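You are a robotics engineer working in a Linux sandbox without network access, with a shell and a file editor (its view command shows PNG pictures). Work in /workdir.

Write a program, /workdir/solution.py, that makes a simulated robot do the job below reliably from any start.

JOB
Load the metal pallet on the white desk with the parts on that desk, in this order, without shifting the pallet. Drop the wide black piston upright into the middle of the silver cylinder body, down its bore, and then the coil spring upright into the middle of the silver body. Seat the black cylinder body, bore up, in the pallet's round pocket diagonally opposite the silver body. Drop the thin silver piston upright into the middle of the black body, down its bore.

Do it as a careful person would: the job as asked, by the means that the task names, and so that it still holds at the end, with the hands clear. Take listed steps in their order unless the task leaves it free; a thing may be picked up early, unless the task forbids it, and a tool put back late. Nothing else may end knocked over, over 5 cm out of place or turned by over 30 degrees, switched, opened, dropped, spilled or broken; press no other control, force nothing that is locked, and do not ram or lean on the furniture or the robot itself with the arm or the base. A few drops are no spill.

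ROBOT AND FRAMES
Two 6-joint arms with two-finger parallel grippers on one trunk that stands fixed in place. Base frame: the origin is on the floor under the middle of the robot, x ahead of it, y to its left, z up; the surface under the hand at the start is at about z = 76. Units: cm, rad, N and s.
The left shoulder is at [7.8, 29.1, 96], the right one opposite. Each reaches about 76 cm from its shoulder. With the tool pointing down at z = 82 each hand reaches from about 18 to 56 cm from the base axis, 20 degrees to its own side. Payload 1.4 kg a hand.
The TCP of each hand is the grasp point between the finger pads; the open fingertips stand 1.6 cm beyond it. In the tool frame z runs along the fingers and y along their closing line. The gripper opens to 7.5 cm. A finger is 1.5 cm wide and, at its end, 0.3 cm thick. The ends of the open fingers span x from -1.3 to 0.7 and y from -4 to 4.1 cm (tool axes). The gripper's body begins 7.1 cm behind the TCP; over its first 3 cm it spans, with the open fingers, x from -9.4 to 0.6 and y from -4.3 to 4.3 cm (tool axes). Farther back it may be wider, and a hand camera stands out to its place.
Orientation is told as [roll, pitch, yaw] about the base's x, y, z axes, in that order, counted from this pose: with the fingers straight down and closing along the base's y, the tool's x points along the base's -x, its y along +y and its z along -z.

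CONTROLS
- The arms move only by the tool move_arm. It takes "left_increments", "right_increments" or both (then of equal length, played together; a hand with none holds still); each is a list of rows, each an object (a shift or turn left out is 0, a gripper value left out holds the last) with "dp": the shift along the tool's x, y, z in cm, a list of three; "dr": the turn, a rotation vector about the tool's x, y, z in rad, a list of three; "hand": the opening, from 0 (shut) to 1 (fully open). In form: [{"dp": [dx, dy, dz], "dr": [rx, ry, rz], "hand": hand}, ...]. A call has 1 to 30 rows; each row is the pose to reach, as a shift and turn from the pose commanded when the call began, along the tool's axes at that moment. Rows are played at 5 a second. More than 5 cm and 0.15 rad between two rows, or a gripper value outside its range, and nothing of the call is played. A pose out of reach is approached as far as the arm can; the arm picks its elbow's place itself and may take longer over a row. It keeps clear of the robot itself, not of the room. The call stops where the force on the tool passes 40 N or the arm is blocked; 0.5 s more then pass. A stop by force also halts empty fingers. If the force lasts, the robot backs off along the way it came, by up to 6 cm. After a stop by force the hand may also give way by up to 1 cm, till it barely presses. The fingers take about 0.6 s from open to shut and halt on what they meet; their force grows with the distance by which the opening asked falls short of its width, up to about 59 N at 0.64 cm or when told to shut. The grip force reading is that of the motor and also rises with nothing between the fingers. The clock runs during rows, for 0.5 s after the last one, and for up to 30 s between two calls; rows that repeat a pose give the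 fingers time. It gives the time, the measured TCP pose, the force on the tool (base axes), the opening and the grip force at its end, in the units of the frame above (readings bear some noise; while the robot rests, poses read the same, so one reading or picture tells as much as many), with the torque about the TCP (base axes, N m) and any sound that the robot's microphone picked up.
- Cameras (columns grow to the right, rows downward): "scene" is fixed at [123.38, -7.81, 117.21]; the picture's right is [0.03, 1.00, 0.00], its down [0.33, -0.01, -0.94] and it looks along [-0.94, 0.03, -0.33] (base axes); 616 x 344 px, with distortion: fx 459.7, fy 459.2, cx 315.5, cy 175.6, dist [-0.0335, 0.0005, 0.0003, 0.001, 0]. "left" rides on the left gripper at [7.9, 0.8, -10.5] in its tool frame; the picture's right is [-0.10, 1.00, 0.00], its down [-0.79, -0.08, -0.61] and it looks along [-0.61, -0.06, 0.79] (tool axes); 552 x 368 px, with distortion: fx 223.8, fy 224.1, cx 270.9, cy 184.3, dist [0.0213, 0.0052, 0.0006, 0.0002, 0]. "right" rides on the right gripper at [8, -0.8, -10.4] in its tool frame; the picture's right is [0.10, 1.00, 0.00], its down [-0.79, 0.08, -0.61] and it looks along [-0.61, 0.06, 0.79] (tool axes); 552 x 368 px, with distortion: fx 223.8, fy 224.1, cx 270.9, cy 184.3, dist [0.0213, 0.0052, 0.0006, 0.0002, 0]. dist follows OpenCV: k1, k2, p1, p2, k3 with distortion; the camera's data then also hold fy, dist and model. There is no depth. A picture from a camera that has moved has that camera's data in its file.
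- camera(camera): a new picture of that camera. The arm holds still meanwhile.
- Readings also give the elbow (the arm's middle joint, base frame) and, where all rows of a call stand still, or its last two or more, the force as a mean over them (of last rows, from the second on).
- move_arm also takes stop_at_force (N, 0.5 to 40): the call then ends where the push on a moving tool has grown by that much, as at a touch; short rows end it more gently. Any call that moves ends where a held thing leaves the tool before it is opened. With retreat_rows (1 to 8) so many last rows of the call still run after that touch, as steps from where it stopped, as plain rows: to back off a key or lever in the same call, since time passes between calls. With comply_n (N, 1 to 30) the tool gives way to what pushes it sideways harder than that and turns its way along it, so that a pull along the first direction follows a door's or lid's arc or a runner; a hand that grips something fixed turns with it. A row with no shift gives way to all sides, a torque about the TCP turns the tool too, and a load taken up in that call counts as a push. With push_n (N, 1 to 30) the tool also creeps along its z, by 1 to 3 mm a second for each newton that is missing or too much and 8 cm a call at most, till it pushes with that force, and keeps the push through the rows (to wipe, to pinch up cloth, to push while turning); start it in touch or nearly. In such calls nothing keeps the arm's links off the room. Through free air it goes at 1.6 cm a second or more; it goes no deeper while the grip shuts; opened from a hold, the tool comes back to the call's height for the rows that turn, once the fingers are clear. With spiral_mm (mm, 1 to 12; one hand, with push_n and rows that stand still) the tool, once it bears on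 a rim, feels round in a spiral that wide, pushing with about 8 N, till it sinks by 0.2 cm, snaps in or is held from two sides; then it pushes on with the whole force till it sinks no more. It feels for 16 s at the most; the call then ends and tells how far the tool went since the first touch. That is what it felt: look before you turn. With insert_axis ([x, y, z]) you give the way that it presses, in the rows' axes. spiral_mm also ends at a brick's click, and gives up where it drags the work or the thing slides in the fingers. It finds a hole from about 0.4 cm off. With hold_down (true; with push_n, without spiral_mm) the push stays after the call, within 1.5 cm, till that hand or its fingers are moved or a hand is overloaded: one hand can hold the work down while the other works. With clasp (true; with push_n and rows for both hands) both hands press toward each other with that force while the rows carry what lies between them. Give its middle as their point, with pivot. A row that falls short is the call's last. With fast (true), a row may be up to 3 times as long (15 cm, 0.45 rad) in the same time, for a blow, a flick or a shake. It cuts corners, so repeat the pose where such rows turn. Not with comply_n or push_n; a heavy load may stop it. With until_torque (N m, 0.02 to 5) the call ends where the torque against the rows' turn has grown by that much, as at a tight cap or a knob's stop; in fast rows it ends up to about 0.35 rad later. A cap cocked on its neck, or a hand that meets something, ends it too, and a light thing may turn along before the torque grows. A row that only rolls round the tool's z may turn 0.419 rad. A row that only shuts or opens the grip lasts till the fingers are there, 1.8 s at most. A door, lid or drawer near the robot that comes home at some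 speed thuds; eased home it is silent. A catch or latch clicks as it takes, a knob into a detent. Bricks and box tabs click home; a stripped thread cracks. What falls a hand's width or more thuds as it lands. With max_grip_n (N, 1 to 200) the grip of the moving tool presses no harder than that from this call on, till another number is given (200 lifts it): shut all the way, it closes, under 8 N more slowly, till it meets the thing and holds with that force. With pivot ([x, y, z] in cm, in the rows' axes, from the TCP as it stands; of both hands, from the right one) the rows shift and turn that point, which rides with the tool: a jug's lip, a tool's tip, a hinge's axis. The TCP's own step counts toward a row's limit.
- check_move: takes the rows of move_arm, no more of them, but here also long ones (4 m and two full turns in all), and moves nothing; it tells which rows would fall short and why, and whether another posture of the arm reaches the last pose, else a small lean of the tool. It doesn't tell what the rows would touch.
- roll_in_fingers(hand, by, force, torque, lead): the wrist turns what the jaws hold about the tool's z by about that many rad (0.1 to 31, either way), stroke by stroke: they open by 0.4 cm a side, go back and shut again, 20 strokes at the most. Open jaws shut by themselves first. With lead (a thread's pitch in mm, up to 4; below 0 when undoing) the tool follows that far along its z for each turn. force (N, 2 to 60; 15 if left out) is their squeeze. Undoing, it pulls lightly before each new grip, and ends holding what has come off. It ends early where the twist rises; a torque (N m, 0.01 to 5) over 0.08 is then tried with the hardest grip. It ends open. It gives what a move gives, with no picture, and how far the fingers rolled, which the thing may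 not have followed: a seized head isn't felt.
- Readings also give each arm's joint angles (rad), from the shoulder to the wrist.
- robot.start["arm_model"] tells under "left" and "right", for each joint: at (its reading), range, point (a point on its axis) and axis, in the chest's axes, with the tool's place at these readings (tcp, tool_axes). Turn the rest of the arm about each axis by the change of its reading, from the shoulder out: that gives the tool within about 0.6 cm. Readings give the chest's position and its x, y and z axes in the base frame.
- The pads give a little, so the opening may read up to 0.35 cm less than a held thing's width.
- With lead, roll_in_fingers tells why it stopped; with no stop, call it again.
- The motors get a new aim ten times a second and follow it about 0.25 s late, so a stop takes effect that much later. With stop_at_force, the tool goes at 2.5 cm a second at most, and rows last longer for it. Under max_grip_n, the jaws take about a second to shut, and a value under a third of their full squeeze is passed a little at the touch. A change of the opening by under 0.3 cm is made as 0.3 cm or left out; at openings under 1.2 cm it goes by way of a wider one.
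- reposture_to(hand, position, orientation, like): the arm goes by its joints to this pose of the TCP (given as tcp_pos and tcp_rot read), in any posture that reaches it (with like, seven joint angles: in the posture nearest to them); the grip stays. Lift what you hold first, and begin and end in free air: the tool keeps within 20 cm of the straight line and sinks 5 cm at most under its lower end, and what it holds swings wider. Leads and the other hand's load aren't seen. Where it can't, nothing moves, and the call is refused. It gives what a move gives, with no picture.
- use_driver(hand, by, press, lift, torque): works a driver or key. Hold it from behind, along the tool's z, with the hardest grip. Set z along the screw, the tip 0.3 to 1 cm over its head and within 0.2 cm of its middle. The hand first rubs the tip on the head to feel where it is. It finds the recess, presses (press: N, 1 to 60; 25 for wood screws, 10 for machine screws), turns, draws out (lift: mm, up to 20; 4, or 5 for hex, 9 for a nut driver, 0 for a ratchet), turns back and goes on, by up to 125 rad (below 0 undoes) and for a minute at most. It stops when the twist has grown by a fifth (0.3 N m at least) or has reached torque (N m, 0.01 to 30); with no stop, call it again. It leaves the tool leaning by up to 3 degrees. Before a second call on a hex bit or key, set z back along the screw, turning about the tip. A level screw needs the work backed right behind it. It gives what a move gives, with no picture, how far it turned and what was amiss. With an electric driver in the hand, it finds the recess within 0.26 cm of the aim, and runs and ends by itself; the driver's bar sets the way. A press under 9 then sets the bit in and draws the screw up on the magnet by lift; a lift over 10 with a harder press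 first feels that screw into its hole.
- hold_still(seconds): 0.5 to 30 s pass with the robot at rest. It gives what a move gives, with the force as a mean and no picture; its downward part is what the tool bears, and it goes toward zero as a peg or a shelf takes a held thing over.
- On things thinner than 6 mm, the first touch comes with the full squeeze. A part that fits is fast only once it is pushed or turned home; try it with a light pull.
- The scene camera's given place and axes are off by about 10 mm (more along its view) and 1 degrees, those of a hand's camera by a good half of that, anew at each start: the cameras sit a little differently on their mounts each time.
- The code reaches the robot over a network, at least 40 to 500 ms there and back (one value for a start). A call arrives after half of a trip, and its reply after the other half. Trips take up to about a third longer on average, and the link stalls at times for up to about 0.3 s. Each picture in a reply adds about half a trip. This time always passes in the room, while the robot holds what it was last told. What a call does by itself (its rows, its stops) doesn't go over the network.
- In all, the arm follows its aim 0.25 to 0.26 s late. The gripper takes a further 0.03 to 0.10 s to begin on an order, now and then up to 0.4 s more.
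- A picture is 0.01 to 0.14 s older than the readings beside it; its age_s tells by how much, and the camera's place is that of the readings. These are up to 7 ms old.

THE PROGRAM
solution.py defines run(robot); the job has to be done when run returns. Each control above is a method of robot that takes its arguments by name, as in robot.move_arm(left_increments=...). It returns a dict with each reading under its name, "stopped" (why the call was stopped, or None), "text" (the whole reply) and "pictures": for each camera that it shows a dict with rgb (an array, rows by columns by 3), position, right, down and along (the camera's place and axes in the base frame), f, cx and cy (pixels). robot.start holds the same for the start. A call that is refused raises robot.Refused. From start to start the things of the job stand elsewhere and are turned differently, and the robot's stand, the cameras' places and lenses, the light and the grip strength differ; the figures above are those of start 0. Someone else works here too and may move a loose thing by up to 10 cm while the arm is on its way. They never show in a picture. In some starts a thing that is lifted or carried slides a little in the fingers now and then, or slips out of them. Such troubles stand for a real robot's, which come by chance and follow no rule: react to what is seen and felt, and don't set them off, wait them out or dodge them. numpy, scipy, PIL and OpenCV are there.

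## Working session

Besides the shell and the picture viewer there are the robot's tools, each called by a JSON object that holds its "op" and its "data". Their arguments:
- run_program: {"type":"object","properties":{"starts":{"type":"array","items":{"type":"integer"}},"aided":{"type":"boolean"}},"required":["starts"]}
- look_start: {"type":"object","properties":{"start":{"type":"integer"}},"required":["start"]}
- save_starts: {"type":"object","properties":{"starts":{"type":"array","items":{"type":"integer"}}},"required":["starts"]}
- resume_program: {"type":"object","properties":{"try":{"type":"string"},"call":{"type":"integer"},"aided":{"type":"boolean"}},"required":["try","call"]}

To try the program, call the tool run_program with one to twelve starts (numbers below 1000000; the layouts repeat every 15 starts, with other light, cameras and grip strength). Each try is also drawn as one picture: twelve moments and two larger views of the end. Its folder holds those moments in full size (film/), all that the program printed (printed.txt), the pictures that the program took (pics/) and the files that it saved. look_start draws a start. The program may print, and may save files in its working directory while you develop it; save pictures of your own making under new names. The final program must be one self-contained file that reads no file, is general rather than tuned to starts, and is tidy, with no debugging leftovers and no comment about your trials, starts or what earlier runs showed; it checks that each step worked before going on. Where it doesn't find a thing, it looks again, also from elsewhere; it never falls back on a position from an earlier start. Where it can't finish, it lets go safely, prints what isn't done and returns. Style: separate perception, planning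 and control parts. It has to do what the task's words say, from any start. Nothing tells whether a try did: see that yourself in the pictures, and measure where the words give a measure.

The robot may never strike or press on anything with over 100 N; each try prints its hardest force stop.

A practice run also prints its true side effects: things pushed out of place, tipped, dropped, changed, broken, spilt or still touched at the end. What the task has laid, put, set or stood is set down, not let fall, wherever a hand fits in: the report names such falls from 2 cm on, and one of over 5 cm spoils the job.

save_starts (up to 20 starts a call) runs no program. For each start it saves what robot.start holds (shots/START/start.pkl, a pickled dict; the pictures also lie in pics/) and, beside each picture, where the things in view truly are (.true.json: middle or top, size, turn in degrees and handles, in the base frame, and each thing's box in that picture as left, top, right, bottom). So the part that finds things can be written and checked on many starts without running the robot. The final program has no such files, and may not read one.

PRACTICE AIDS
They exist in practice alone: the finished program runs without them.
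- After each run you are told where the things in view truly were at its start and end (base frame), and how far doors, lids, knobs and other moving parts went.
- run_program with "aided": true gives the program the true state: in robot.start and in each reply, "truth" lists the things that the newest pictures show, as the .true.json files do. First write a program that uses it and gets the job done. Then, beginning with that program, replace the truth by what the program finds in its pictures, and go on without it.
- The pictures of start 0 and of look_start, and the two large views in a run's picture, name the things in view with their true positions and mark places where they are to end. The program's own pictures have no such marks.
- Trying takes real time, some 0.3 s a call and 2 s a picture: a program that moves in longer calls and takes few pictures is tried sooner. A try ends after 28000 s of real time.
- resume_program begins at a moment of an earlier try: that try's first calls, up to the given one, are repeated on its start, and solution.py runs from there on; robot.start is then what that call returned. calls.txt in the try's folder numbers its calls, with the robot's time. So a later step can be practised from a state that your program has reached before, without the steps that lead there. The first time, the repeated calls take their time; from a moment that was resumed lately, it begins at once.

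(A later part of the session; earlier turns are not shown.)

```bash
cd /workdir; cat src/c_perception.py src/d_estimation.py
```

```text
# ======================================================================================================================
# Perception
# ======================================================================================================================

class Picture:
    """A picture in grey, with its lens and the pose that was read for its camera."""

    def __init__(self, data):
        self.grey = data["rgb"].astype(np.float32).mean(axis=2)
        self.read_pose = pose(data["position"], orthonormal(np.array([data["right"], data["down"], data["along"]]).T))
        self.focal = np.array([data["f"], data.get("fy", data["f"])], np.float32)
        self.centre = np.array([data["cx"], data["cy"]], np.float32)
        self.distortion = [float(term) for term in data.get("dist", [0] * 5)]
        self.smooth = cv2.GaussianBlur(self.grey, (0, 0), 0.6)
        self.grain = max(0.5, float(np.median(np.abs(cv2.Laplacian(self.grey, cv2.CV_32F)))) / 3)
        self.slopes = {}

    def project(self, points):
        depth = np.maximum(points[..., 2], 0.5)
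        x, y = points[..., 0] / depth, points[..., 1] / depth
        k1, k2, p1, p2, k3 = self.distortion
        r = np.minimum(x * x + y * y, 4)
        gain = 1 + r * (k1 + r * (k2 + r * k3))
        bent = [x * gain + 2 * p1 * x * y + p2 * (r + 2 * x * x), y * gain + 2 * p2 * x * y + p1 * (r + 2 * y * y)]
        return np.stack(bent, axis=-1) * self.focal + self.centre

    def contains(self, pixels, border=4):
        return ((pixels > border) & (pixels < np.array(self.grey.shape[::-1]) - 1 - border)).all(axis=-1)

    def slope_at(self, pixels, blur):
        """The brightness gradient, levelled so that every clear edge has about length 1."""
        if blur not in self.slopes:
            smooth = cv2.GaussianBlur(self.grey, (0, 0), blur)
            slope = np.dstack([cv2.Sobel(smooth, cv2.CV_32F, 1, 0), cv2.Sobel(smooth, cv2.CV_32F, 0, 1)]) / 8
            size = np.linalg.norm(slope, axis=2)
            reach = np.ones((2 * int(blur + 0.5) + 1,) * 2, np.uint8)
            slope /= (cv2.dilate(size, reach) + (1.5 + self.grain) / blur)[..., None]
            slope[[0, -1]] = slope[:, [0, -1]] = 0
            self.slopes[blur] = slope
        height, width = self.grey.shape
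        index = (pixels + 0.5).astype(np.int32)
        return self.slopes[blur][np.clip(index[..., 1], 0, height - 1), np.clip(index[..., 0], 0, width - 1)]

    def find_edges(self, pixels, normals, reach, shine=0.0):
        """For each pixel, the offset along its normal to the best step from dark to bright, and that step's size."""
        offsets = np.arange(-reach - 0.75, reach + 0.76, 0.25)
        along = np.c_[-normals[:, 1], normals[:, 0]]
        profile = 0
        for side in (-0.8, 0, 0.8):
            grid = ((pixels + side * along)[:, None] + offsets[:, None] * normals[:, None]).astype(np.float32)
            profile = profile + cv2.remap(self.smooth, grid, None, cv2.INTER_LINEAR, borderMode=cv2.BORDER_REPLICATE) / 3
        rise = profile[:, 4:] - profile[:, :-4]
        rise = cv2.GaussianBlur(rise, (5, 1), 1.0, borderType=cv2.BORDER_REPLICATE)
        rise = np.maximum(rise, -shine * rise) if shine else rise
        before, middle, after = rise[:, :-2], rise[:, 1:-1], rise[:, 2:]
        offsets = offsets[3:-3]
        peaks = (middle >= before) & (middle > after) & (middle > 0)
        merit = np.where(peaks, np.sqrt(np.abs(middle)) * np.exp(-(offsets / reach) ** 2), 0)
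        best = merit.argmax(axis=1)
        before, middle, after, merit = (a[np.arange(len(best)), best] for a in (before, middle, after, merit))
        fraction = 0.5 * (before - after) / np.minimum(before - 2 * middle + after, -1e-6)
        return offsets[best] + 0.25 * np.clip(fraction, -1, 1), np.where(merit > 0, middle, 0)


@dataclass
class Fit:
    """A thing's pose in a camera's frame, as measured in one picture."""
    pose: np.ndarray
    information: np.ndarray = None    # of a twist of that pose, from the picture alone
    pull: np.ndarray = None           # the information times the twist that the picture alone asks for
    quality: float = 0.0              # the share of the expected edges that were found
    support: float = 0.0              # the weight of the expected edges

    def is_missing(self, quality, support):
        """Whether enough of the thing should be in sight, and yet it isn't seen."""
        return self.quality < quality and self.support > support


@dataclass
class Screen:
    """A solid that hides edges behind it. A backdrop also confuses the edges that are seen against it."""
    solid: Solid
    pose: np.ndarray
    margin: float
    backdrop: bool = False


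class Matcher:
    """Lays a shape on a picture, leaving out the edges that the screens spoil."""

    def __init__(self, picture, shape, screens=()):
        self.picture, self.shape, self.screens = picture, shape, screens

    def in_sight(self, points, backdrops=True):
        clear = np.ones(len(points), bool)
        for screen in self.screens:
            back = inverse(screen.pose)
            entry = screen.solid.entry(back[:3, 3], carry(back, points[clear]), screen.margin)
            clear[clear] = np.isinf(entry) if screen.backdrop and backdrops else entry > 1
        return clear

    def edges(self, place, cropped=True):
        """The visible edge points with their pixels, the normals toward their brighter sides and their weights."""
        points, tangents, brighter, weights = self.shape.seen_from(inverse(place)[:3, 3])
        seen = carry(place, points)
        pixels = self.picture.project(seen)
        keep = self.picture.contains(pixels) & (seen[:, 2] > 2) & self.in_sight(seen) if cropped else slice(None)
        along, across = (self.picture.project(carry(place, points + 0.01 * a)) - pixels for a in (tangents, brighter))
        normals = unit(np.c_[-along[:, 1], along[:, 0]])
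        normals *= np.sign((normals * across).sum(axis=1))[:, None]
        length = np.linalg.norm(along, axis=1) * seen[:, 2] / (0.01 * self.picture.focal[0])
        weights = weights * np.clip(2 * length, 0.2, 1)
        return points[keep], pixels[keep], normals[keep], weights[keep]

    def jacobian(self, place, points):
        """How the points' pixels move with a twist of the place: points x 2 x 6."""
        seen = carry(place, points)
        lens = np.zeros((len(points), 2, 3))
        lens[:, [0, 1], [0, 1]] = 1
        lens[:, :, 2] = -seen[:, :2] / seen[:, 2:]
        rate = (lens * self.picture.focal[:, None] / seen[:, 2, None, None]) @ place[:3, :3]
        return np.concatenate([rate, np.cross(points[:, None], rate)], axis=2)

    def scores(self, pixels, normals, weights, blur):
        """How well each set of pixels lies on edges."""
        signed = (normals * weights[:, None] / weights.sum()).astype(np.float32)
        rise = (self.picture.slope_at(pixels, blur) * signed).sum(axis=2)
        return (np.maximum(rise, -self.shape.shine * rise) if self.shape.shine else rise).sum(axis=1)

    def scan(self, base, points, attitudes, blur, count=6):
        """The best few distinct places of the shape, out of all the points and attitudes in the base frame."""
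        middles = carry(base, points + 0.8 * Z)
        keep = self.picture.contains(self.picture.project(middles)) & (middles[:, 2] > 6)
        points = points[keep][self.in_sight(middles[keep], backdrops=False)]
        tiles = (points // 14 @ [1, 100, 0]).astype(int)
        bare, found = Matcher(self.picture, self.shape), []
        for tile in np.unique(tiles):
            spots = points[tiles == tile]
            centre = spots.mean(axis=0)
            shifts = ((spots - centre) @ base[:3, :3].T).astype(np.float32)
            for axes in attitudes:
                place = base @ pose(centre, axes)
                edge, _, normals, weights = bare.edges(place, cropped=False)
                thin = slice(None, None, 1 + len(edge) // 90)
                pixels = self.picture.project(carry(place, edge[thin]).astype(np.float32) + shifts[:, None])
                scores = self.scores(pixels, normals[thin], weights[thin], blur)
                found += [(scores[i], pose(spots[i], axes)) for i in np.argsort(-scores)[:25]]
        chosen = []
        for _, place in sorted(found, key=lambda item: -item[0])[:400]:
            if all(np.abs(twist_between(place, other) * sigmas(1, 4)).max() > 1.2 for other in chosen):
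                chosen.append(place)
        return [base @ place for place in chosen[:count]]

    def explore(self, guess, covariance, count=3):
        """The best few places within the covariance round the guess, by a narrowing random search."""
        points, pixels, normals, weights = self.edges(guess)
        if len(points) < 8:
            return []
        thin = slice(None, None, 1 + len(points) // 130)
        points, pixels, normals, weights = points[thin], pixels[thin], normals[thin], weights[thin]
        root = np.linalg.cholesky(covariance)
        motion = (self.jacobian(guess, points) @ root).reshape(-1, 6)
        _, spread, directions = np.linalg.svd(motion / np.sqrt(len(points)), full_matrices=False)
        if spread[0] < 0.4:
            return [guess]
        motion = (motion @ directions.T).astype(np.float32)
        size = np.linalg.norm(pixels.std(axis=0))
        random = np.random.default_rng(0)
        samples = 1.3 * random.standard_normal((int(np.clip(40 * spread[0] * spread[1], 300, 6000)), 6))
        samples[:, 2:] *= 0.6
        for blur in [b for b in (3.0, 2.0, 1.4) if b < min(spread[0], size / 5)] + [1.0, 1.0]:
            shifts = (samples.astype(np.float32) @ motion.T).reshape(len(samples), -1, 2)
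            scores = self.scores(pixels + shifts, normals, weights, blur)
            ranked = samples[np.argsort(0.003 * (samples ** 2).sum(axis=1) - scores)[:40]]
            noise = random.standard_normal((1000, 6)) * np.minimum(0.6 * blur / (spread + 1e-9), 0.6)
            samples = np.vstack([ranked, np.tile(ranked, (25, 1)) + noise])
        chosen = []
        for sample in ranked:
            if all(np.linalg.norm((sample - other) * spread) > 2 for other in chosen):
                chosen.append(sample)
        return [guess @ moved(root @ directions.T @ sample) for sample in chosen[:count]]

    def refine(self, start, guess, covariance):
        """Robust Gauss-Newton on the edges. A seventh unknown is the amount by which bright areas bleed into dark."""
        place, prior = start, np.linalg.inv(covariance)
        for reach in (3.0, 2.0, 1.5, 1.5):
            points, pixels, normals, weights = self.edges(place)
            if len(points) < 8:
                return Fit(place)
            offsets, steps = self.picture.find_edges(pixels, normals, reach, self.shape.shine)
            clear = steps ** 2 / (steps ** 2 + (2 + 1.2 * self.picture.grain) ** 2)
            rows = np.c_[np.einsum("ij,ijk->ik", normals, self.jacobian(place, points)), np.ones(len(points))]
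            variance = 0.3 ** 2 * max(1.0, weights.sum() / 25)
            update = np.zeros(7)
            for _ in range(5):
                misses = offsets - rows @ update
                trust = weights * clear / (1 + (misses / (0.3 * reach)) ** 2) / variance
                normal, right = (rows.T * trust) @ rows, rows.T @ (trust * offsets)
                normal[6, 6] += 1 / 0.2 ** 2
                information = normal[:6, :6] - np.outer(normal[6, :6], normal[6, :6]) / normal[6, 6]
                pull = right[:6] - normal[6, :6] * right[6] / normal[6, 6]
                twist = np.linalg.solve(information + prior, pull + prior @ twist_between(place, guess))
                update = np.r_[twist, (right[6] - normal[6, :6] @ twist) / normal[6, 6]]
            place = place @ moved(twist)
        found = weights * clear * np.exp(-((offsets - rows @ update) / 0.8) ** 2)
        return Fit(place, information, pull - information @ twist, found.sum() / weights.sum(), weights.sum())

    def fit(self, guess, covariance):
        fits = [self.refine(start, guess, covariance) for start in self.explore(guess, covariance)]
        return max(fits, key=lambda fit: fit.quality, default=Fit(guess))


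# ======================================================================================================================
# Estimation
# ======================================================================================================================

JOINTS = [0, 1, 3, 4, 5, 6]    # the readings list seven joints, of which the third is fixed
TOOL_DOWN = np.diag([-1.0, 1.0, -1.0])


class Kinematics:
    """The arm as its maker describes it."""

    def __init__(self, start, side):
        model = start["arm_model"][side]
        chest = pose(start["chest position"], np.array(start["chest axes"]).T)
        self.zero = np.array(model["at"])[JOINTS]
        self.low, self.high = np.array(model["range"])[JOINTS].T
        self.points = carry(chest, np.array(model["point"])[JOINTS])
        self.axes = unit(np.array(model["axis"])[JOINTS]) @ chest[:3, :3].T
        self.tool = chest @ pose(model["tcp"], orthonormal(np.array(model["tool_axes"]).T))

    def chain(self, joints):
        """The tool's pose, and a point and the direction of each joint's axis."""
        turn, shift = np.eye(3), np.zeros(3)
        points, axes = np.empty((2, 6, 3))
        for i, angle in enumerate(joints - self.zero):
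            points[i], axes[i] = turn @ self.points[i] + shift, turn @ self.axes[i]
            turn = turn @ rotation(self.axes[i] * angle)
            shift = points[i] - turn @ self.points[i]
        return pose(shift, turn) @ self.tool, points, axes

    def forward(self, joints):
        return self.chain(joints)[0]

    def solve(self, target, joints):
        """Joint angles for the target, from these on; None if they aren't found within the joints' ranges."""
        for _ in range(40):
            tool, points, axes = self.chain(joints)
            error = np.r_[target[:3, 3] - tool[:3, 3], 20 * turn_of(target[:3, :3] @ tool[:3, :3].T)]
            if np.abs(error).max() < 1e-3:
                return joints
            rates = np.hstack([np.cross(axes, tool[:3, 3] - points), 20 * axes])
            step = np.linalg.solve(rates @ rates.T + 0.05 * np.eye(6), rates @ error)
            joints = np.clip(joints + step * min(1, 0.4 / np.abs(step).max()), self.low, self.high)
            joints[2] = max(joints[2], 0.28)
        return None

    def gravity(self, joints):
        """The rough torque of the links' weight on each joint, in N m."""
        tool, points, axes = self.chain(joints)
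        links = ((1.2, (points[1] + points[2]) / 2, 2), (1.0, (points[2] + points[3]) / 2, 3), (0.4, points[3], 3),
                 (0.4, points[5], 5), (0.6, carry(tool, [-4.3, 0, -11]), 6))
        torque = np.zeros(6)
        for mass, centre, count in links:
            lever = centre - points[:count]
            torque[:count] += 0.0981 * mass * (axes[:count, 1] * lever[:, 0] - axes[:count, 0] * lever[:, 1])
        return torque


class Belief:
    """A Gaussian over named blocks of unknowns."""

    def __init__(self):
        self.mean, self.covariance, self.blocks = np.zeros(0), np.zeros((0, 0)), {}

    def reset(self, name, sigma, mean=0.0):
        if name not in self.blocks:
            self.blocks[name] = len(self.mean) + np.arange(len(sigma))
            self.mean, self.covariance = np.pad(self.mean, (0, len(sigma))), np.pad(self.covariance, (0, len(sigma)))
        self.fade(name, 0.0, sigma)
        self.mean[self.blocks[name]] = mean

    def fade(self, name, keep, sigma):
        """Keeps a share of what is known of a block and adds noise to it."""
        block = self.blocks[name]
        self.mean[block] *= keep
        self.covariance[block] *= keep
        self.covariance[:, block] *= keep
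        self.covariance[block, block] += np.square(sigma)

    def value(self, name):
        return self.mean[self.blocks[name]]

    def linearise(self, function, names):
        """The pose that the function gives, and how its twist depends on the unknowns of the named blocks."""
        centre, rates = function(), np.zeros((6, len(self.mean)))
        for index in np.unique(np.concatenate([self.blocks[name] for name in names])):
            self.mean[index] += 1e-5
            rates[:, index] = twist_between(centre, function()) / 1e-5
            self.mean[index] -= 1e-5
        return centre, rates

    def absorb(self, function, names, fit):
        """The iterated Kalman update for a fit of the pose that the function gives."""
        before = self.mean.copy()
        for _ in range(3):
            centre, rates = self.linearise(function, names)
            cross = self.covariance @ rates.T
            gain = cross @ np.linalg.inv(np.eye(6) + fit.information @ rates @ cross)
            miss = twist_between(centre, fit.pose)
            self.mean = before + gain @ (fit.pull + fit.information @ (miss + rates @ (self.mean - before)))
            if np.abs(miss * sigmas(1, 20)).max() < 0.2:
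                break
        self.covariance -= gain @ fit.information @ cross.T
        self.covariance = (self.covariance + self.covariance.T) / 2

    def redefine(self, name, rates, sigma):
        """Makes a block the linear function of the unknowns that the rates give, plus noise."""
        block = self.blocks[name]
        change = np.eye(len(self.mean))
        change[block] = rates
        self.covariance = change @ self.covariance @ change.T
        self.covariance[block, block] += np.square(sigma)
        self.mean[block] = 0


class ArmState:
    """Turns an arm's readings into its true pose: the joints have offsets, sag under load and have some play."""
    PLAY = np.array([0.0024, 0, 0, 0, 0.001, 0.001])
    JITTER = sigmas(0.035, 0.0015)

    def __init__(self, belief, start, side):
        self.belief, self.side, self.kinematics = belief, side, Kinematics(start, side)
        self.blocks = [(side, name) for name in ("offset", "sag", "tip", "jitter")]
        belief.reset((side, "offset"), [0.03] * 6)
        belief.reset((side, "sag"), [1e-6, 0.002, 0.002, 0.008, 0.008, 0.008], [0, 0.0015, 0.0015, 0.012, 0.012, 0.012])
        belief.reset((side, "tip"), sigmas(0.1, 0.004))
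        belief.reset((side, "jitter"), self.JITTER)
        self.joints, self.lag = np.array(start[side + "_joint angles"])[JOINTS], np.zeros(6)
        self.take(start)

    def take(self, reading):
        roll, pitch, yaw = reading[self.side + "_tcp_rot"]
        self.read_pose = pose(reading[self.side + "_tcp_pos"],
                              rotation(yaw * Z) @ rotation(pitch * Y) @ rotation(roll * X) @ TOOL_DOWN)
        self.width = reading[self.side + "_gripper_width"]
        rounded = np.array(reading[self.side + "_joint angles"])[JOINTS]
        joints = self.kinematics.solve(self.read_pose, rounded)    # the pose is read more finely than the joints
        joints = rounded if joints is None else joints
        travel = np.linalg.norm(joints - self.joints)
        if travel > 0.002:
            keep = 0.95 * np.exp(-travel / 0.3)
            self.belief.fade((self.side, "jitter"), keep, self.JITTER * np.sqrt(1 - keep ** 2))
        self.lag = np.clip(self.lag + joints - self.joints, -self.PLAY, self.PLAY)
        self.joints, self.torque = joints, self.kinematics.gravity(joints)

    def error(self, torque):
        return self.belief.value((self.side, "offset")) + self.belief.value((self.side, "sag")) * torque - self.lag

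    def flange_to_tool(self):
        return moved(self.belief.value((self.side, "tip")) + self.belief.value((self.side, "jitter")))

    def tool(self):
        return self.kinematics.forward(self.joints + self.error(self.torque)) @ self.flange_to_tool()

    def joints_for(self, target, seed=None):
        """The joint readings at which the tool would truly be at the target; None if it is out of reach."""
        flange = target @ inverse(self.flange_to_tool())
        true = self.kinematics.solve(flange, (self.joints if seed is None else seed) + self.error(self.torque))
        return None if true is None else true - self.error(self.kinematics.gravity(true))


class World:
    """Where everything is. Each frame hangs on a parent (None: the base) by a fixed pose and an unknown twist."""

    def __init__(self, start):
        self.belief, self.frames = Belief(), {}
        self.arms = {side: ArmState(self.belief, start, side) for side in ("left", "right")}
        self.set(("scene", "camera"), None, Picture(start["pictures"]["scene"]).read_pose, sigmas(1.0, 0.018))
        for side, arm in self.arms.items():
            mount = inverse(arm.read_pose) @ Picture(start["pictures"][side]).read_pose
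            self.set((side, "camera"), side, mount, sigmas(0.45, 0.008))

    def set(self, name, parent, place, sigma):
        self.frames[name] = parent, place
        self.belief.reset(name, sigma)

    def parent(self, name):
        return self.frames[name][0] if name in self.frames else None

    def take(self, reading):
        for arm in self.arms.values():
            arm.take(reading)

    def is_held(self, name):
        return self.parent(name) in self.arms

    def lineage(self, name):
        return [] if name is None else [name] + self.lineage(self.parent(name))

    def path(self, name, base):
        """The frames from the nearest common ancestor down to the name, and those down to the base."""
        one, other = self.lineage(name), self.lineage(base)
        return [a for a in one[::-1] if a not in other], [a for a in other[::-1] if a not in one]

    def pose(self, name, base=None):
        ends = []
        for frames in self.path(name, base):
            end = np.eye(4)
            for frame in frames:
                end = end @ (self.arms[frame].tool() if frame in self.arms
                             else self.frames[frame][1] @ moved(self.belief.value(frame)))
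            ends.append(end)
        return inverse(ends[1]) @ ends[0]

    def blocks(self, name, base):
        frames = sum(self.path(name, base), [])
        return sum((self.arms[frame].blocks if frame in self.arms else [frame] for frame in frames), [])

    def predict(self, name, base):
        """The name's pose in the base's frame, and the covariance of its twist."""
        centre, rates = self.belief.linearise(lambda: self.pose(name, base), self.blocks(name, base))
        return centre, rates @ self.belief.covariance @ rates.T + np.diag(sigmas(1e-3, 1e-4) ** 2)

    def surprise(self, name, base, place):
        """By how many standard deviations a roughly measured pose differs from the predicted one."""
        guess, covariance = self.predict(name, base)
        miss = twist_between(guess, place)
        return np.sqrt(miss @ np.linalg.solve(covariance + np.diag(sigmas(0.15, 0.015) ** 2), miss))

    def absorb(self, name, base, fit):
        self.belief.absorb(lambda: self.pose(name, base), self.blocks(name, base), fit)

    def hand_over(self, name, parent, sigma):
        """Hangs a frame on another parent without moving it."""
        centre, rates = self.belief.linearise(lambda: self.pose(name, parent), self.blocks(name, parent))
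        self.frames[name] = parent, centre
        self.belief.redefine(name, rates, sigma)
```

```bash
cd /workdir; cat src/e_planning.py src/f_control.py
```

```text
# ======================================================================================================================
# Planning
# ======================================================================================================================

FULL_OPENING = 7.5
SAFE_HEIGHT = DESK_Z + 11      # of a tool that travels
CARRY_HEIGHT = DESK_Z + 7.2    # of a part's foot over the pallet
DESK_MIDDLE = np.array([56.0, 0, DESK_Z])
PAD_POINT = np.array([-0.05, 0, 1.0])    # where a part's axis is to cross the pads
CAMERA_BLOCK = box((6.6, -2.2, -13.0), (9.4, 2.2, -10.0))
PARKED = np.array([0.1, 0.2, 1.5, 1.3, 1.57, 0])


def attitude(heading, pitch):
    """The tool's axes with the closing line level and the fingers leaning toward the heading by the pitch."""
    return rotation(heading * Z) @ rotation(-pitch * Y) @ TOOL_DOWN


def heading_of(tool):
    return np.arctan2(-tool[0, 1], tool[1, 1])


def level(heading):
    return np.array([np.cos(heading), np.sin(heading), 0])


def bearing(arm, point):
    return np.arctan2(*(point - arm.kinematics.points[0])[1::-1])


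def grip_pose(part, foot, heading, pitch):
    axes = attitude(heading, pitch)
    tip_drop = (axes @ (PAD_POINT - FINGER_OUTLINE[1:3]).T)[2].max()
    return pose(foot + (part.grip_height + tip_drop) * Z - axes @ PAD_POINT, axes)


def fingertip_height(tool):
    return carry(tool, FINGER_OUTLINE[1:3])[:, 2].min()


def opening_for(part):
    return min(FULL_OPENING, part.grip_width + 2.0)


def between(a, b, share):
    return pose(a[:3, 3] + share * (b[:3, 3] - a[:3, 3]), a[:3, :3] @ rotation(share * turn_of(a[:3, :3].T @ b[:3, :3])))


def comfortable(arm, target, seed=None):
    """Joint readings for the target that keep off the joints' limits and off a straight elbow, or None."""
    if seed is None:
        seed = np.array([-bearing(arm, target[:3, 3]), 0.9, 1.3, 0.5, 1.57, 0])
    joints = arm.joints_for(target, seed)
    if joints is None or joints[2] < 0.45:
        return None
    return joints if ((joints > arm.kinematics.low + 0.04) & (joints < arm.kinematics.high - 0.04)).all() else None


class Clearance:
    """How near a hand comes to the desk and to some things."""

    def __init__(self, world, things, width):
        shape = gripper_shape(width)
        self.hand = shape.solids + [CAMERA_BLOCK]
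        self.probes = np.vstack([shape.edges[::2, :3]] + [solid.corners for solid in self.hand])
        self.obstacles = [Solid(carry(world.pose(thing), solid.corners)) for thing in things for solid in thing.shape.solids]
        self.corners = np.vstack([solid.corners for solid in self.obstacles])

    def at(self, tool):
        probes, corners = carry(tool, self.probes), carry(inverse(tool), self.corners)
        return min([probes[:, 2].min() - DESK_Z] + [solid.distance(probes).min() for solid in self.obstacles]
                   + [solid.distance(corners).min() for solid in self.hand])

    def hides(self, eye, point):
        return any(solid.entry(eye, point[None], 0.2)[0] < 1 for solid in self.obstacles)


@dataclass
class Plan:
    cost: float
    side: str
    pitch: float
    pick_heading: float
    place_heading: float
    tilt: float


def posture_cost(arm, tool, clearance, lift):
    """How ill an arm suits a pose that it comes down to from some way above; inf if it can't or mustn't be there."""
    low = comfortable(arm, tool)
    high = None if low is None else comfortable(arm, shifted(tool, lift * Z), low)
    if high is None:
        return np.inf
    gap = min(clearance.at(tool), clearance.at(shifted(tool, 1.5 * Z)))
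    if gap < 0.15:
        return np.inf
    return 4 * max(0, 1.15 - min(low[2], high[2])) ** 2 + 6 * max(0, 0.5 - gap)


def best_heading(arm, point, cost_of):
    costs = []
    for swing in (0, 0.2, -0.2, 0.4, -0.4, 0.65, -0.65, 0.9, -0.9, 1.2, -1.2):
        if costs and min(costs)[0] <= 0.5 * swing ** 2:
            break
        heading = bearing(arm, point) + swing
        costs.append((cost_of(heading) + 0.5 * swing ** 2, heading))
    return min(costs)


def entry_pose(held, mouth, heading, tilt):
    """The tool's pose that puts the held part's foot at the mouth, with its far edge lowered by the tilt."""
    axis = held[:3, 2]
    upright = attitude(heading, np.arctan2(-axis[0], -axis[2]))
    axes = rotation(tilt * np.cross(Z, level(heading))) @ upright
    return pose(mouth - axes @ held[:3, 3], axes)


def plan_transfer(world, part, mouth, tilt, others):
    """The arm, pitch and headings with which to take a standing part to the mouth of a hole; None if there are none."""
    foot = world.pose(part)[:3, 3]
    picking, placing = Clearance(world, others, opening_for(part)), Clearance(world, others, part.grip_width + 1)
    best = Plan(np.inf, "", 0, 0, 0, 0)
    for pitch in np.radians([39, 35, 43, 30, 46, 49, 25, 52, 20, 54, 15]):
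        held = inverse(grip_pose(part, np.zeros(3), 0, pitch))
        for side, arm in world.arms.items():
            def pick_cost(heading):
                tool = grip_pose(part, foot, heading, pitch)
                hidden = picking.hides(carry(tool, world.pose((side, "camera"), side)[:3, 3]), foot + 0.3 * Z)
                return posture_cost(arm, tool, picking, 6.0) + 1.5 * hidden

            cost = 4 * (pitch - 0.65) ** 2
            if cost < best.cost:
                extra, pick_heading = best_heading(arm, foot, pick_cost)
                cost += extra
            for lean in sorted({tilt, 0.5 * tilt, 0.0}, reverse=True):
                so_far = cost + 5 * (tilt - lean)
                if so_far < best.cost:
                    extra, place_heading = best_heading(arm, mouth, lambda heading: posture_cost(
                        arm, entry_pose(held, mouth, heading, lean), placing, 3.0))
                    if so_far + extra < best.cost:
                        best = Plan(so_far + extra, side, pitch, pick_heading, place_heading, lean)
    return best if best.side else None


def viewpoint(world, side, point, swing, elevation, distance):
    """Joint readings from which the hand's camera sees the point below the fingers, about as asked; or None."""
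    arm = world.arms[side]
    heading = bearing(arm, point) + swing
    eye_in_tool = world.pose((side, "camera"), side)[:3, 3]
    for retreat in range(12):
        angle, away = elevation - 0.04 * retreat, distance + 0.8 * retreat
        axes = attitude(heading, 1.22 - angle)
        eye = point + away * (np.sin(angle) * Z - np.cos(angle) * level(heading))
        tool = pose(eye - axes @ eye_in_tool, axes)
        joints = comfortable(arm, shifted(tool, max(0, SAFE_HEIGHT - tool[2, 3]) * Z))
        if joints is not None:
            return joints
    return None


def lookouts(centre):
    """Points on the desk from over which to search: the centre, then two rings round it."""
    spots = np.vstack([centre[:2], circle(10, centre[:2], 4), circle(22, centre[:2], 6)])
    return list(at_height(np.clip(spots, [34, -24], [76, 30]), DESK_Z))


# ======================================================================================================================
# Control
# ======================================================================================================================

class Trouble(Exception):
    """Something went wrong that the motion at hand can't put right."""


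class Hand:
    """Drives one arm. Its joints trail their command by their friction, so each is led by that much."""
    FRICTION = np.array([3, 14, 6, 5, 4, 4.5]) / 1000
    NOTICEABLE = np.array([1.5, 2, 2, 3, 3, 3]) / 1000
    STIFFNESS = np.array([80, 80, 80, 10, 10, 10])    # N m per rad
    WAG = 0.04 * np.outer([1, 0, -1, 0] * 2, [0, 0, 0, 0, 1, 0])

    def __init__(self, robot, world, side):
        self.robot, self.world, self.side, self.arm = robot, world, side, world.arms[side]
        self.command, self.aim = self.arm.read_pose, self.arm.joints
        self.bias = np.zeros(6)

    def tool(self):
        return self.arm.tool()

    def play(self, path, width=None, **options):
        """Sends the joints along a path of commands, in rows that are as short as the robot wants them."""
        poses, last = [], self.aim
        for joints in path:
            step = twist_between(self.arm.kinematics.forward(last), self.arm.kinematics.forward(joints))
            count = 1 + int(max(np.linalg.norm(step[:3]) / 3, np.linalg.norm(step[3:]) / 0.1,
                                np.abs(joints - last).max() / 0.1))
            poses += [self.arm.kinematics.forward(last + (joints - last) * (i + 1) / count) for i in range(count)]
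            last = joints
        for first in range(0, len(poses), 30):
            twists = [twist_between(self.command, target) for target in poses[first:first + 30]]
            rows = [{"dp": twist[:3].tolist(), "dr": twist[3:].tolist()} for twist in twists]
            if width is not None:
                rows[0]["hand"] = float(np.clip(width / FULL_OPENING, 0, 1))
            reading = self.robot.move_arm(**{self.side + "_increments": rows}, **options)
            self.world.take(reading)
            self.command = poses[first:first + 30][-1]
            if reading["stopped"] or any("out of reach" in key for key in reading):
                self.anchor(reading)
                raise Trouble(f"the {self.side} arm was stopped: {reading['stopped'] or 'out of reach'}")
        self.aim = last

    def anchor(self, reading):
        """A stop leaves the commanded pose unknown; this commands the arm to where it stands."""
        self.command, self.aim = self.arm.read_pose, self.arm.joints
        with suppress(self.robot.Refused):
            self.world.take(self.robot.reposture_to(
                hand=self.side, position=reading[self.side + "_tcp_pos"], orientation=reading[self.side + "_tcp_rot"],
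                like=reading[self.side + "_joint angles"]))

    def set_width(self, width, **options):
        self.play([self.aim] * 3, width, **options)
        return self.arm.width

    def relax(self):
        """Stops pressing."""
        self.play([self.arm.joints + self.bias] * 2)

    def follow(self, path, width=None, learn=True):
        """Takes the joints' readings along a path. A joint that has nowhere to go keeps its lead."""
        commands, lead = [], self.aim - self.arm.joints
        for start, end in zip([self.arm.joints] + path, path):
            drive = np.clip((end - start) / self.NOTICEABLE, -1, 1)
            lead = lead + drive ** 2 * (self.bias + np.sign(drive) * self.FRICTION - lead)
            commands.append(end + lead)
        self.play(commands + commands[-1:], width)
        if learn:
            self.bias += 0.3 * drive ** 2 * np.clip(path[-1] - self.arm.joints, -0.01, 0.01)

    def rates(self):
        """How each joint shifts the fingertips and pitches the tool."""
        tool, points, axes = self.arm.kinematics.chain(self.arm.joints + self.arm.error(self.arm.torque))
        return np.c_[np.cross(axes, carry(tool, 2 * Z) - points), axes @ tool[:3, 1]]

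    def joint_step(self, shift, tilt=0.0):
        """The joints' share in a short move. The base joint, which has the most play, is left alone."""
        return np.r_[0, np.linalg.solve(self.rates()[1:5].T, np.r_[shift, tilt]), 0]

    def nudge(self, shift, tilt=0.0, learn=True):
        step, count = self.joint_step(shift, tilt), 1 + int(np.linalg.norm(shift) / 0.5)
        self.follow([self.arm.joints + step * (i + 1) / count for i in range(count)], learn=learn)

    def rub(self, shift, ahead, press):
        """Shifts onto a surface and presses on it, then creeps ahead, wagging sideways. Yields after each stroke."""
        lead = self.bias + np.sign(self.joint_step(ahead - Z)) * self.FRICTION - press * self.rates()[:, 2] / 100 / self.STIFFNESS
        command = self.arm.joints + self.joint_step(shift) + lead
        command[[0, 5]] = self.aim[[0, 5]]
        stride, shares = self.joint_step(0.25 * ahead), np.linspace(0, 1, len(self.WAG) + 1)[1:, None]
        self.play(self.aim + np.minimum(2 * shares, 1) * (command - self.aim) + (shares > 0.5) * self.WAG)
        while True:
            yield
            self.play(command + shares * stride + self.WAG)
            command = command + stride

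    def line(self, targets, step):
        path, start = [], self.tool()
        for target in targets:
            twist = twist_between(start, target)
            count = 1 + int(max(np.linalg.norm(twist[:3]) / step, np.linalg.norm(twist[3:]) / 0.08))
            for i in range(count):
                joints = self.arm.joints_for(between(start, target, (i + 1) / count), path[-1] if path else None)
                if joints is None:
                    raise Trouble(f"the {self.side} arm can't reach its aim")
                path.append(joints)
            start = target
        return path

    def go(self, *targets, step=1.5, width=None):
        """Takes the tool along straight lines."""
        self.follow(self.line(targets, step), width)

    def rise(self, height):
        self.go(shifted(self.tool(), height * Z), step=0.7)

    def settle(self, target, tolerance, tries=4):
        """Corrects the fingertips' place until it is within the tolerances (ahead, sideways, up) of the target's."""
        for _ in range(tries):
            miss = carry(target, 2 * Z) - carry(self.tool(), 2 * Z)
            if (np.abs(rotation(-heading_of(target) * Z) @ miss) < tolerance).all():
                return
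            if np.linalg.norm(miss[:2]) > 0.7:
                self.go(target)
            else:
                self.nudge(miss, twist_between(self.tool(), target)[4])

    def travel(self, joints, floor, width=None):
        """Goes to a far posture by the joints, keeping the tool above the floor on the way."""
        if self.tool()[2, 3] < floor - 1:
            self.go(shifted(self.tool(), (floor - self.tool()[2, 3]) * Z))
        path, here, kinematics = [], self.arm.joints, self.arm.kinematics
        floor = min(floor - self.tool()[2, 3] + self.arm.read_pose[2, 3], kinematics.forward(joints)[2, 3])
        for share in np.linspace(0, 1, 3 + int(np.abs(joints - here).max() / 0.1))[1:]:
            point = here + share * (joints - here)
            tool = kinematics.forward(point)
            raised = kinematics.solve(shifted(tool, (floor - tool[2, 3]) * Z), point) if tool[2, 3] < floor - 0.3 else None
            path.append(point if raised is None else raised)
        self.follow(path, width)

    def park(self):
        outward = -1 if self.side == "left" else 1
        self.travel(PARKED * [outward, 1, 1, 1, 1, 1], SAFE_HEIGHT)
```

```bash
cd /workdir; cat src/g_watching.py src/h_job.py
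```

```text
# ======================================================================================================================
# Watching
# ======================================================================================================================

ON_DESK = sigmas([2.0, 2.0, 0.02], [0.002, 0.002, 0.1])
STANDING = sigmas([0.5, 0.5, 0.02], [0.003, 0.003, 1e-4])
NUDGED = sigmas([0.4, 0.4, 1e-3], [1e-4, 1e-4, 1e-4])
SLID = sigmas([0.2, 0.02, 0.2], [0.01, 0.08, 1e-4])


def desk_grid(step):
    x, y = np.meshgrid(np.arange(24, 90, step), np.arange(-45, 45, step))
    return at_height(np.c_[x.ravel(), y.ravel()], DESK_Z)


@dataclass
class View:
    source: str
    picture: Picture
    fingers: list
    pallet: np.ndarray = None                        # its pose in the camera's frame, which ties views together
    sightings: dict = field(default_factory=dict)


@dataclass
class Sighting:
    place: np.ndarray    # in the pallet's frame
    quality: float


class Watcher:
    """Takes pictures and keeps the world up to date with them."""

    def __init__(self, robot, world):
        self.robot, self.world = robot, world
        self.known = []

    def snap(self, source, mount=False):
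        """Takes a picture and measures the pallet in it; with mount, also how the camera sits on its hand."""
        view = View(source, Picture(self.robot.camera(camera=source)["pictures"][source]), [])
        camera = (source, "camera")
        if source in self.world.arms:
            gripper = gripper_shape(self.world.arms[source].width)
            if mount:
                fit = Matcher(view.picture, gripper).fit(*self.world.predict(source, camera))
                if fit.quality > 0.6:
                    self.world.absorb(source, camera, Fit(fit.pose, 0.3 * fit.information, 0.3 * fit.pull))
            place, covariance = self.world.predict(source, camera)
            margin = 0.05 + 1.5 * np.sqrt(covariance[1, 1])
            view.fingers = [Screen(solid, place, margin, backdrop=True) for solid in gripper.solids]
        if PALLET not in self.known or self.track(view, PALLET).is_missing(PALLET.clarity, 90):
            self.seek_pallet(view)
        if PALLET in self.known:
            view.pallet = self.world.pose(PALLET, camera)
        return view

    def matcher(self, view, thing, base):
        """A matcher for the thing in a view, given the base frame's pose in that view."""
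        screens, held = list(view.fingers), self.world.is_held(thing)
        for other in self.known:
            if other is not thing:
                screens += [Screen(solid, base @ self.world.pose(other), 0.1, held and solid is other.shape.solids[-1])
                            for solid in other.shape.solids]
        return Matcher(view.picture, thing.shape, screens)

    def track(self, view, thing, slack=None):
        """Measures a thing near where it is expected in the newest view. With slack, it may have moved that much."""
        camera = (view.source, "camera")
        guess, covariance = self.world.predict(thing, camera)
        matcher = self.matcher(view, thing, self.world.pose(None, camera))
        fit = matcher.fit(guess, 2 * covariance)
        if slack is not None and fit.quality < 0.85:
            other = matcher.fit(guess, 2 * covariance + np.diag(slack ** 2))
            if other.quality > max(fit.quality + 0.15, thing.clarity) and other.support > 0.7 * fit.support:
                self.world.belief.fade(thing, 1.0, slack)
                fit = other
        if fit.quality >= thing.clarity:
            self.world.absorb(thing, camera, fit)
        return fit

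    def look(self, source, part):
        return self.track(self.snap(source), part, SLID if self.world.is_held(part) else NUDGED)

    def seek_pallet(self, view):
        """Searches the whole desk for the pallet in the newest view."""
        camera = (view.source, "camera")
        base = self.world.pose(None, camera)
        matcher = Matcher(view.picture, PALLET.shape, view.fingers)
        covariance = np.diag(sigmas([0.7, 0.7, 1.0], [0.03, 0.03, 0.1]) ** 2)
        turns = [rotation(np.radians(degrees) * Z) for degrees in range(0, 360, 10)]
        fits = [matcher.fit(place, covariance) for place in matcher.scan(base, desk_grid(0.7), turns, 3.0)]
        fits += [matcher.fit(fit.pose @ pose(axes=rotation(np.pi * Z)), 0.1 * covariance) for fit in fits]
        fit = max((fit for fit in fits if fit.support > 80), key=lambda fit: fit.quality, default=Fit(base))
        if fit.quality < PALLET.clarity + 0.1:
            return
        if PALLET not in self.known or self.world.surprise(PALLET, camera, fit.pose) > 4:
            found = inverse(base) @ fit.pose
            level_pose = pose([*found[:2, 3], DESK_Z], rotation(np.arctan2(found[1, 0], found[0, 0]) * Z))
            self.world.set(PALLET, None, level_pose, 2 * ON_DESK)
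        self.know(PALLET)
        self.world.absorb(PALLET, camera, fit)

    def know(self, thing):
        if thing not in self.known:
            self.known.append(thing)

    def forget(self, thing):
        if thing in self.known:
            self.known.remove(thing)

    def sightings(self, view, part):
        """The places anywhere on the desk at which a view might show the part."""
        if part not in view.sightings:
            base = view.pallet @ inverse(self.world.pose(PALLET))
            matcher = self.matcher(view, part, base)
            view.sightings[part] = []
            for place in matcher.scan(base, desk_grid(0.25), [np.eye(3)], 1.4):
                fit = matcher.fit(place, np.diag(sigmas([0.25, 0.25, 0.05], 0.01) ** 2))
                share = min(1.0, fit.support / (0.7 * matcher.edges(place, cropped=False)[3].sum()))
                view.sightings[part].append(Sighting(inverse(view.pallet) @ fit.pose, fit.quality * share))
        return view.sightings[part]

    def likely_places(self, views, part):
        """Places for the part, the best attested first, each with the number of views that show it there."""
        def agree(a, b):
            return np.linalg.norm(a.place[:3, 3] - b.place[:3, 3]) < 1.0

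        lists, ranked = [self.sightings(view, part) for view in views], []
        for sighting in sum(lists, []):
            qualities = np.array([max((b.quality for b in found if agree(sighting, b)), default=0) for found in lists])
            evidence = (np.maximum(qualities - part.clarity + 0.1, 0) ** 2).sum() + 0.01 * sighting.quality
            if sighting.quality > part.clarity - 0.1:
                ranked.append((evidence, (qualities >= part.clarity).sum(), self.world.pose(PALLET) @ sighting.place))
        return [item[1:] for item in sorted(ranked, key=lambda item: -item[0])]

    def shows_stem(self, view, step):
        """Whether the top of a piston's stem stands in the middle of the step's bore."""
        place = self.world.pose(step.host, (view.source, "camera")) @ pose([*step.centre, step.floor])
        return Matcher(view.picture, STEM_TOP, view.fingers).fit(place, np.diag(sigmas(0.06, 0.001) ** 2)).quality > 0.55


# ======================================================================================================================
# The job
# ======================================================================================================================

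class Job:
    def __init__(self, robot):
        self.robot, self.world = robot, World(robot.start)
        self.watcher = Watcher(robot, self.world)
        self.hands = {side: Hand(robot, self.world, side) for side in self.world.arms}
        self.active = None

    def use(self, side):
        """Gives the desk to one arm and parks the other."""
        if self.active != side:
            self.hands["left" if side == "right" else "right"].park()
            self.active = side
        return self.hands[side]

    # ---- Finding things

    def view_of(self, point, swing=0.0, elevation=1.0, distance=20.0, sides=None, mount=False):
        """A view of the point from a hand, by choice the one in use; None if no hand gets there."""
        for side in sides or sorted(self.hands, key=lambda side: side != self.active):
            joints = viewpoint(self.world, side, point, swing, elevation, distance)
            if joints is not None:
                self.use(side).travel(joints, SAFE_HEIGHT, FULL_OPENING)
                return self.watcher.snap(side, mount)
        return None

    def survey(self):
        """Finds the pallet, learns both arms' errors by looking at it from several sides, and finds the parts."""
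        views = [self.watcher.snap("scene")]
        for point in lookouts(DESK_MIDDLE):
            if PALLET not in self.watcher.known:
                self.view_of(point, distance=35, mount=True)
        if PALLET not in self.watcher.known:
            raise Trouble("the pallet wasn't found")
        for side in self.hands:
            for swing, elevation, distance in ((0, 0.95, 32), (0.5, 0.9, 26), (-0.5, 0.9, 26), (0, 0.6, 22)):
                middle = carry(self.world.pose(PALLET), PLATE_TOP * Z)
                views.append(self.view_of(middle, swing, elevation, distance, [side], mount=True))
        views = [view for view in views if view and view.pallet is not None]
        for part in PARTS_BY_PLAINNESS:
            with suppress(Trouble):
                self.search(part, views, self.world.pose(PALLET)[:3, 3])

    def search(self, part, views, centre):
        """Looks at likely places and then round about the centre, until two views agree on where the part is."""
        self.watcher.forget(part)
        visited, round_about = [], lookouts(centre)
        while True:
            places = self.watcher.likely_places(views, part)
            if places and places[0][0] >= 2:
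                self.world.set(part, None, pose([*places[0][1][:2, 3], DESK_Z]), STANDING)
                return self.watcher.know(part)
            fresh = [place[:3, 3] for _, place in places[:1] if all(np.linalg.norm(place[:3, 3] - old) > 2 for old in visited)]
            if not round_about:
                raise Trouble(f"the {part.name} wasn't found")
            visited.append(fresh[0] if fresh and len(visited) < 12 else round_about.pop(0))
            views += filter(None, [self.view_of(visited[-1], swing=0.3 * (-1) ** len(visited), distance=24)])

    def review(self, part):
        """Checks that the loose parts are where they were, from the scene camera and from above this part."""
        loose = [thing for thing in self.watcher.known if thing is not PALLET and self.world.parent(thing) is None]
        views, seen = [], set()
        for take in (lambda: self.view_of(self.world.pose(part)[:3, 3]), lambda: self.watcher.snap("scene")):
            view = take()
            if view:
                views.append(view)
                seen |= {thing for thing in loose if self.watcher.track(view, thing, NUDGED).quality >= thing.clarity}
        for thing in PARTS_BY_PLAINNESS:
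            if thing is part and part not in seen or thing in loose and thing not in seen:
                self.watcher.forget(thing)
        for thing in PARTS_BY_PLAINNESS:
            if thing not in self.watcher.known and (thing is part or thing in loose):
                with suppress(Trouble):
                    self.search(thing, views, self.world.pose(thing)[:3, 3])
        if part not in self.watcher.known:
            raise Trouble(f"the {part.name} wasn't found")

    # ---- Handling a part

    def mouth(self, step):
        return carry(self.world.pose(step.host), [*step.centre, step.rim])

    def holds(self, hand, part):
        return abs(hand.arm.width - part.grip_width + 0.1) < 0.25

    def check_hold(self, hand, part):
        if not self.holds(hand, part):
            raise Trouble(f"the {part.name} isn't between the fingers")

    def pick(self, hand, part, plan):
        def grip(height):
            return shifted(grip_pose(part, self.world.pose(part)[:3, 3], plan.pick_heading, plan.pitch), height * Z)

        def confirm():
            if self.watcher.look(hand.side, part).is_missing(0.55 * part.clarity, 15):
                raise Trouble(f"the {part.name} isn't where it was")

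        hand.travel(comfortable(hand.arm, grip(6)), SAFE_HEIGHT, opening_for(part))
        confirm()
        hand.go(grip(2.5))
        confirm()
        hand.settle(grip(2.5), [0.25, 0.2, 0.5])
        hand.nudge(grip(0)[:3, 3] - hand.tool()[:3, 3], twist_between(hand.tool(), grip(0))[4])
        self.watcher.look(hand.side, part)
        hand.settle(grip(0), [0.15, 0.1, 0.15])
        hand.set_width(0, max_grip_n=part.squeeze)
        self.check_hold(hand, part)
        self.world.hand_over(part, hand.side, sigmas([0.03, 0.1, 0.02], [0.03, 0.015, 1e-4]))
        self.watcher.look(hand.side, part)
        hand.rise(1.5)
        self.check_hold(hand, part)
        self.watcher.look(hand.side, part)

    def insert(self, hand, step, plan):
        """Carries the part to its hole and feels it in, from a little short of the hole."""
        part, ahead = step.part, level(plan.place_heading)

        def entry(offset):
            return entry_pose(self.world.pose(part, hand.side), self.mouth(step) + offset, plan.place_heading, plan.tilt)

        hand.go(shifted(hand.tool(), (CARRY_HEIGHT - self.world.pose(part)[2, 3]) * Z),
                entry(max(2.0, CARRY_HEIGHT - self.mouth(step)[2]) * Z - step.short * ahead))
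        self.check_hold(hand, part)
        self.watcher.look(hand.side, part)
        for farther, aside in ((0, 0), (0.3, 0), (0.3, 0.3), (0.3, -0.3), (0.6, 0)):
            landing = aside * np.cross(Z, ahead) - (step.short + farther) * ahead
            hand.go(entry(landing + 0.7 * Z), step=0.6)
            self.check_hold(hand, part)
            self.watcher.look(hand.side, part)
            hand.settle(entry(landing + 0.7 * Z), [0.3, 0.12, 0.45], tries=2)
            if self.feel_in(hand, step, landing, ahead, 0.45 + farther):
                return
            hand.nudge((self.mouth(step)[2] + 0.8 - self.world.pose(part)[2, 3]) * Z, learn=False)
        raise Trouble(f"the {part.name} doesn't go in")

    def feel_in(self, hand, step, landing, ahead, overshoot):
        """Rubs the part over the rim until it sinks; then brings the fingertips clear of the rim. Tells if it's in."""
        def foot():
            return self.world.pose(step.part)[:3, 3] - self.mouth(step)

        rim = None
        for _ in islice(hand.rub(landing - foot(), ahead, step.press), 14):
            self.check_hold(hand, step.part)
            rim = max(foot()[2], -0.15) if rim is None else rim
            if rim - foot()[2] > step.depth or foot() @ ahead > overshoot:
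                break
        sunk = rim - foot()[2] > step.depth
        hand.relax()
        for _ in range(3):
            gap = fingertip_height(hand.tool()) - self.mouth(step)[2]
            if sunk and gap < 0.15:
                hand.nudge((0.3 - gap) * Z, learn=False)
        return sunk and rim - foot()[2] > step.depth - 0.2

    def release(self, hand, step):
        part, opening = step.part, step.part.grip_width + 0.8
        if hand.set_width(opening) < opening - 0.2:    # the fingers bear on the bore, and would lift the body by it
            hand.set_width(hand.arm.width - 0.3)
        self.world.set(part, step.host, pose([*step.centre, step.floor]), sigmas([0.04, 0.04, 0.02], 0.003))
        if part is not BLACK_BODY:
            self.watcher.forget(part)
        hand.rise(self.mouth(step)[2] + 0.75 - fingertip_height(hand.tool()))
        empty = part is BLACK_BODY or hand.set_width(0, max_grip_n=part.squeeze) < 0.25
        hand.set_width(opening)
        hand.rise(3.5)
        return empty

    def is_loaded(self, step):
        view = self.view_of(self.mouth(step), elevation=1.05, distance=18)
        if step.part is BLACK_BODY:
            return self.watcher.track(view, BLACK_BODY).quality >= BLACK_BODY.clarity
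        return step.part is SPRING or self.watcher.shows_stem(view, step)

    def let_go(self, step):
        hand = self.hands[self.active]
        if self.world.is_held(step.part):
            self.world.set(step.part, None, pose([*self.world.pose(step.part)[:2, 3], DESK_Z]), STANDING)
        hand.set_width(opening_for(step.part))
        hand.rise(4)

    def load(self, step):
        part = step.part
        for _ in range(4):
            try:
                self.review(part)
                others = [thing for thing in self.watcher.known if thing is not part]
                plan = plan_transfer(self.world, part, self.mouth(step), step.tilt, others)
                if plan is None:
                    raise Trouble(f"no hand can take the {part.name} to its place")
                hand = self.use(plan.side)
                self.pick(hand, part, plan)
                self.insert(hand, step, plan)
                if self.release(hand, step) and self.is_loaded(step):
                    return
                raise Trouble(f"the {part.name} isn't seen in its place")
            except Trouble as trouble:
                print(trouble)
                self.let_go(step)
        raise Trouble(f"the {part.name} isn't loaded")

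    def run(self):
        self.survey()
        for step in STEPS:
            self.load(step)
        self.hands[self.active].park()


def run(robot):
    Job(robot).run()
```

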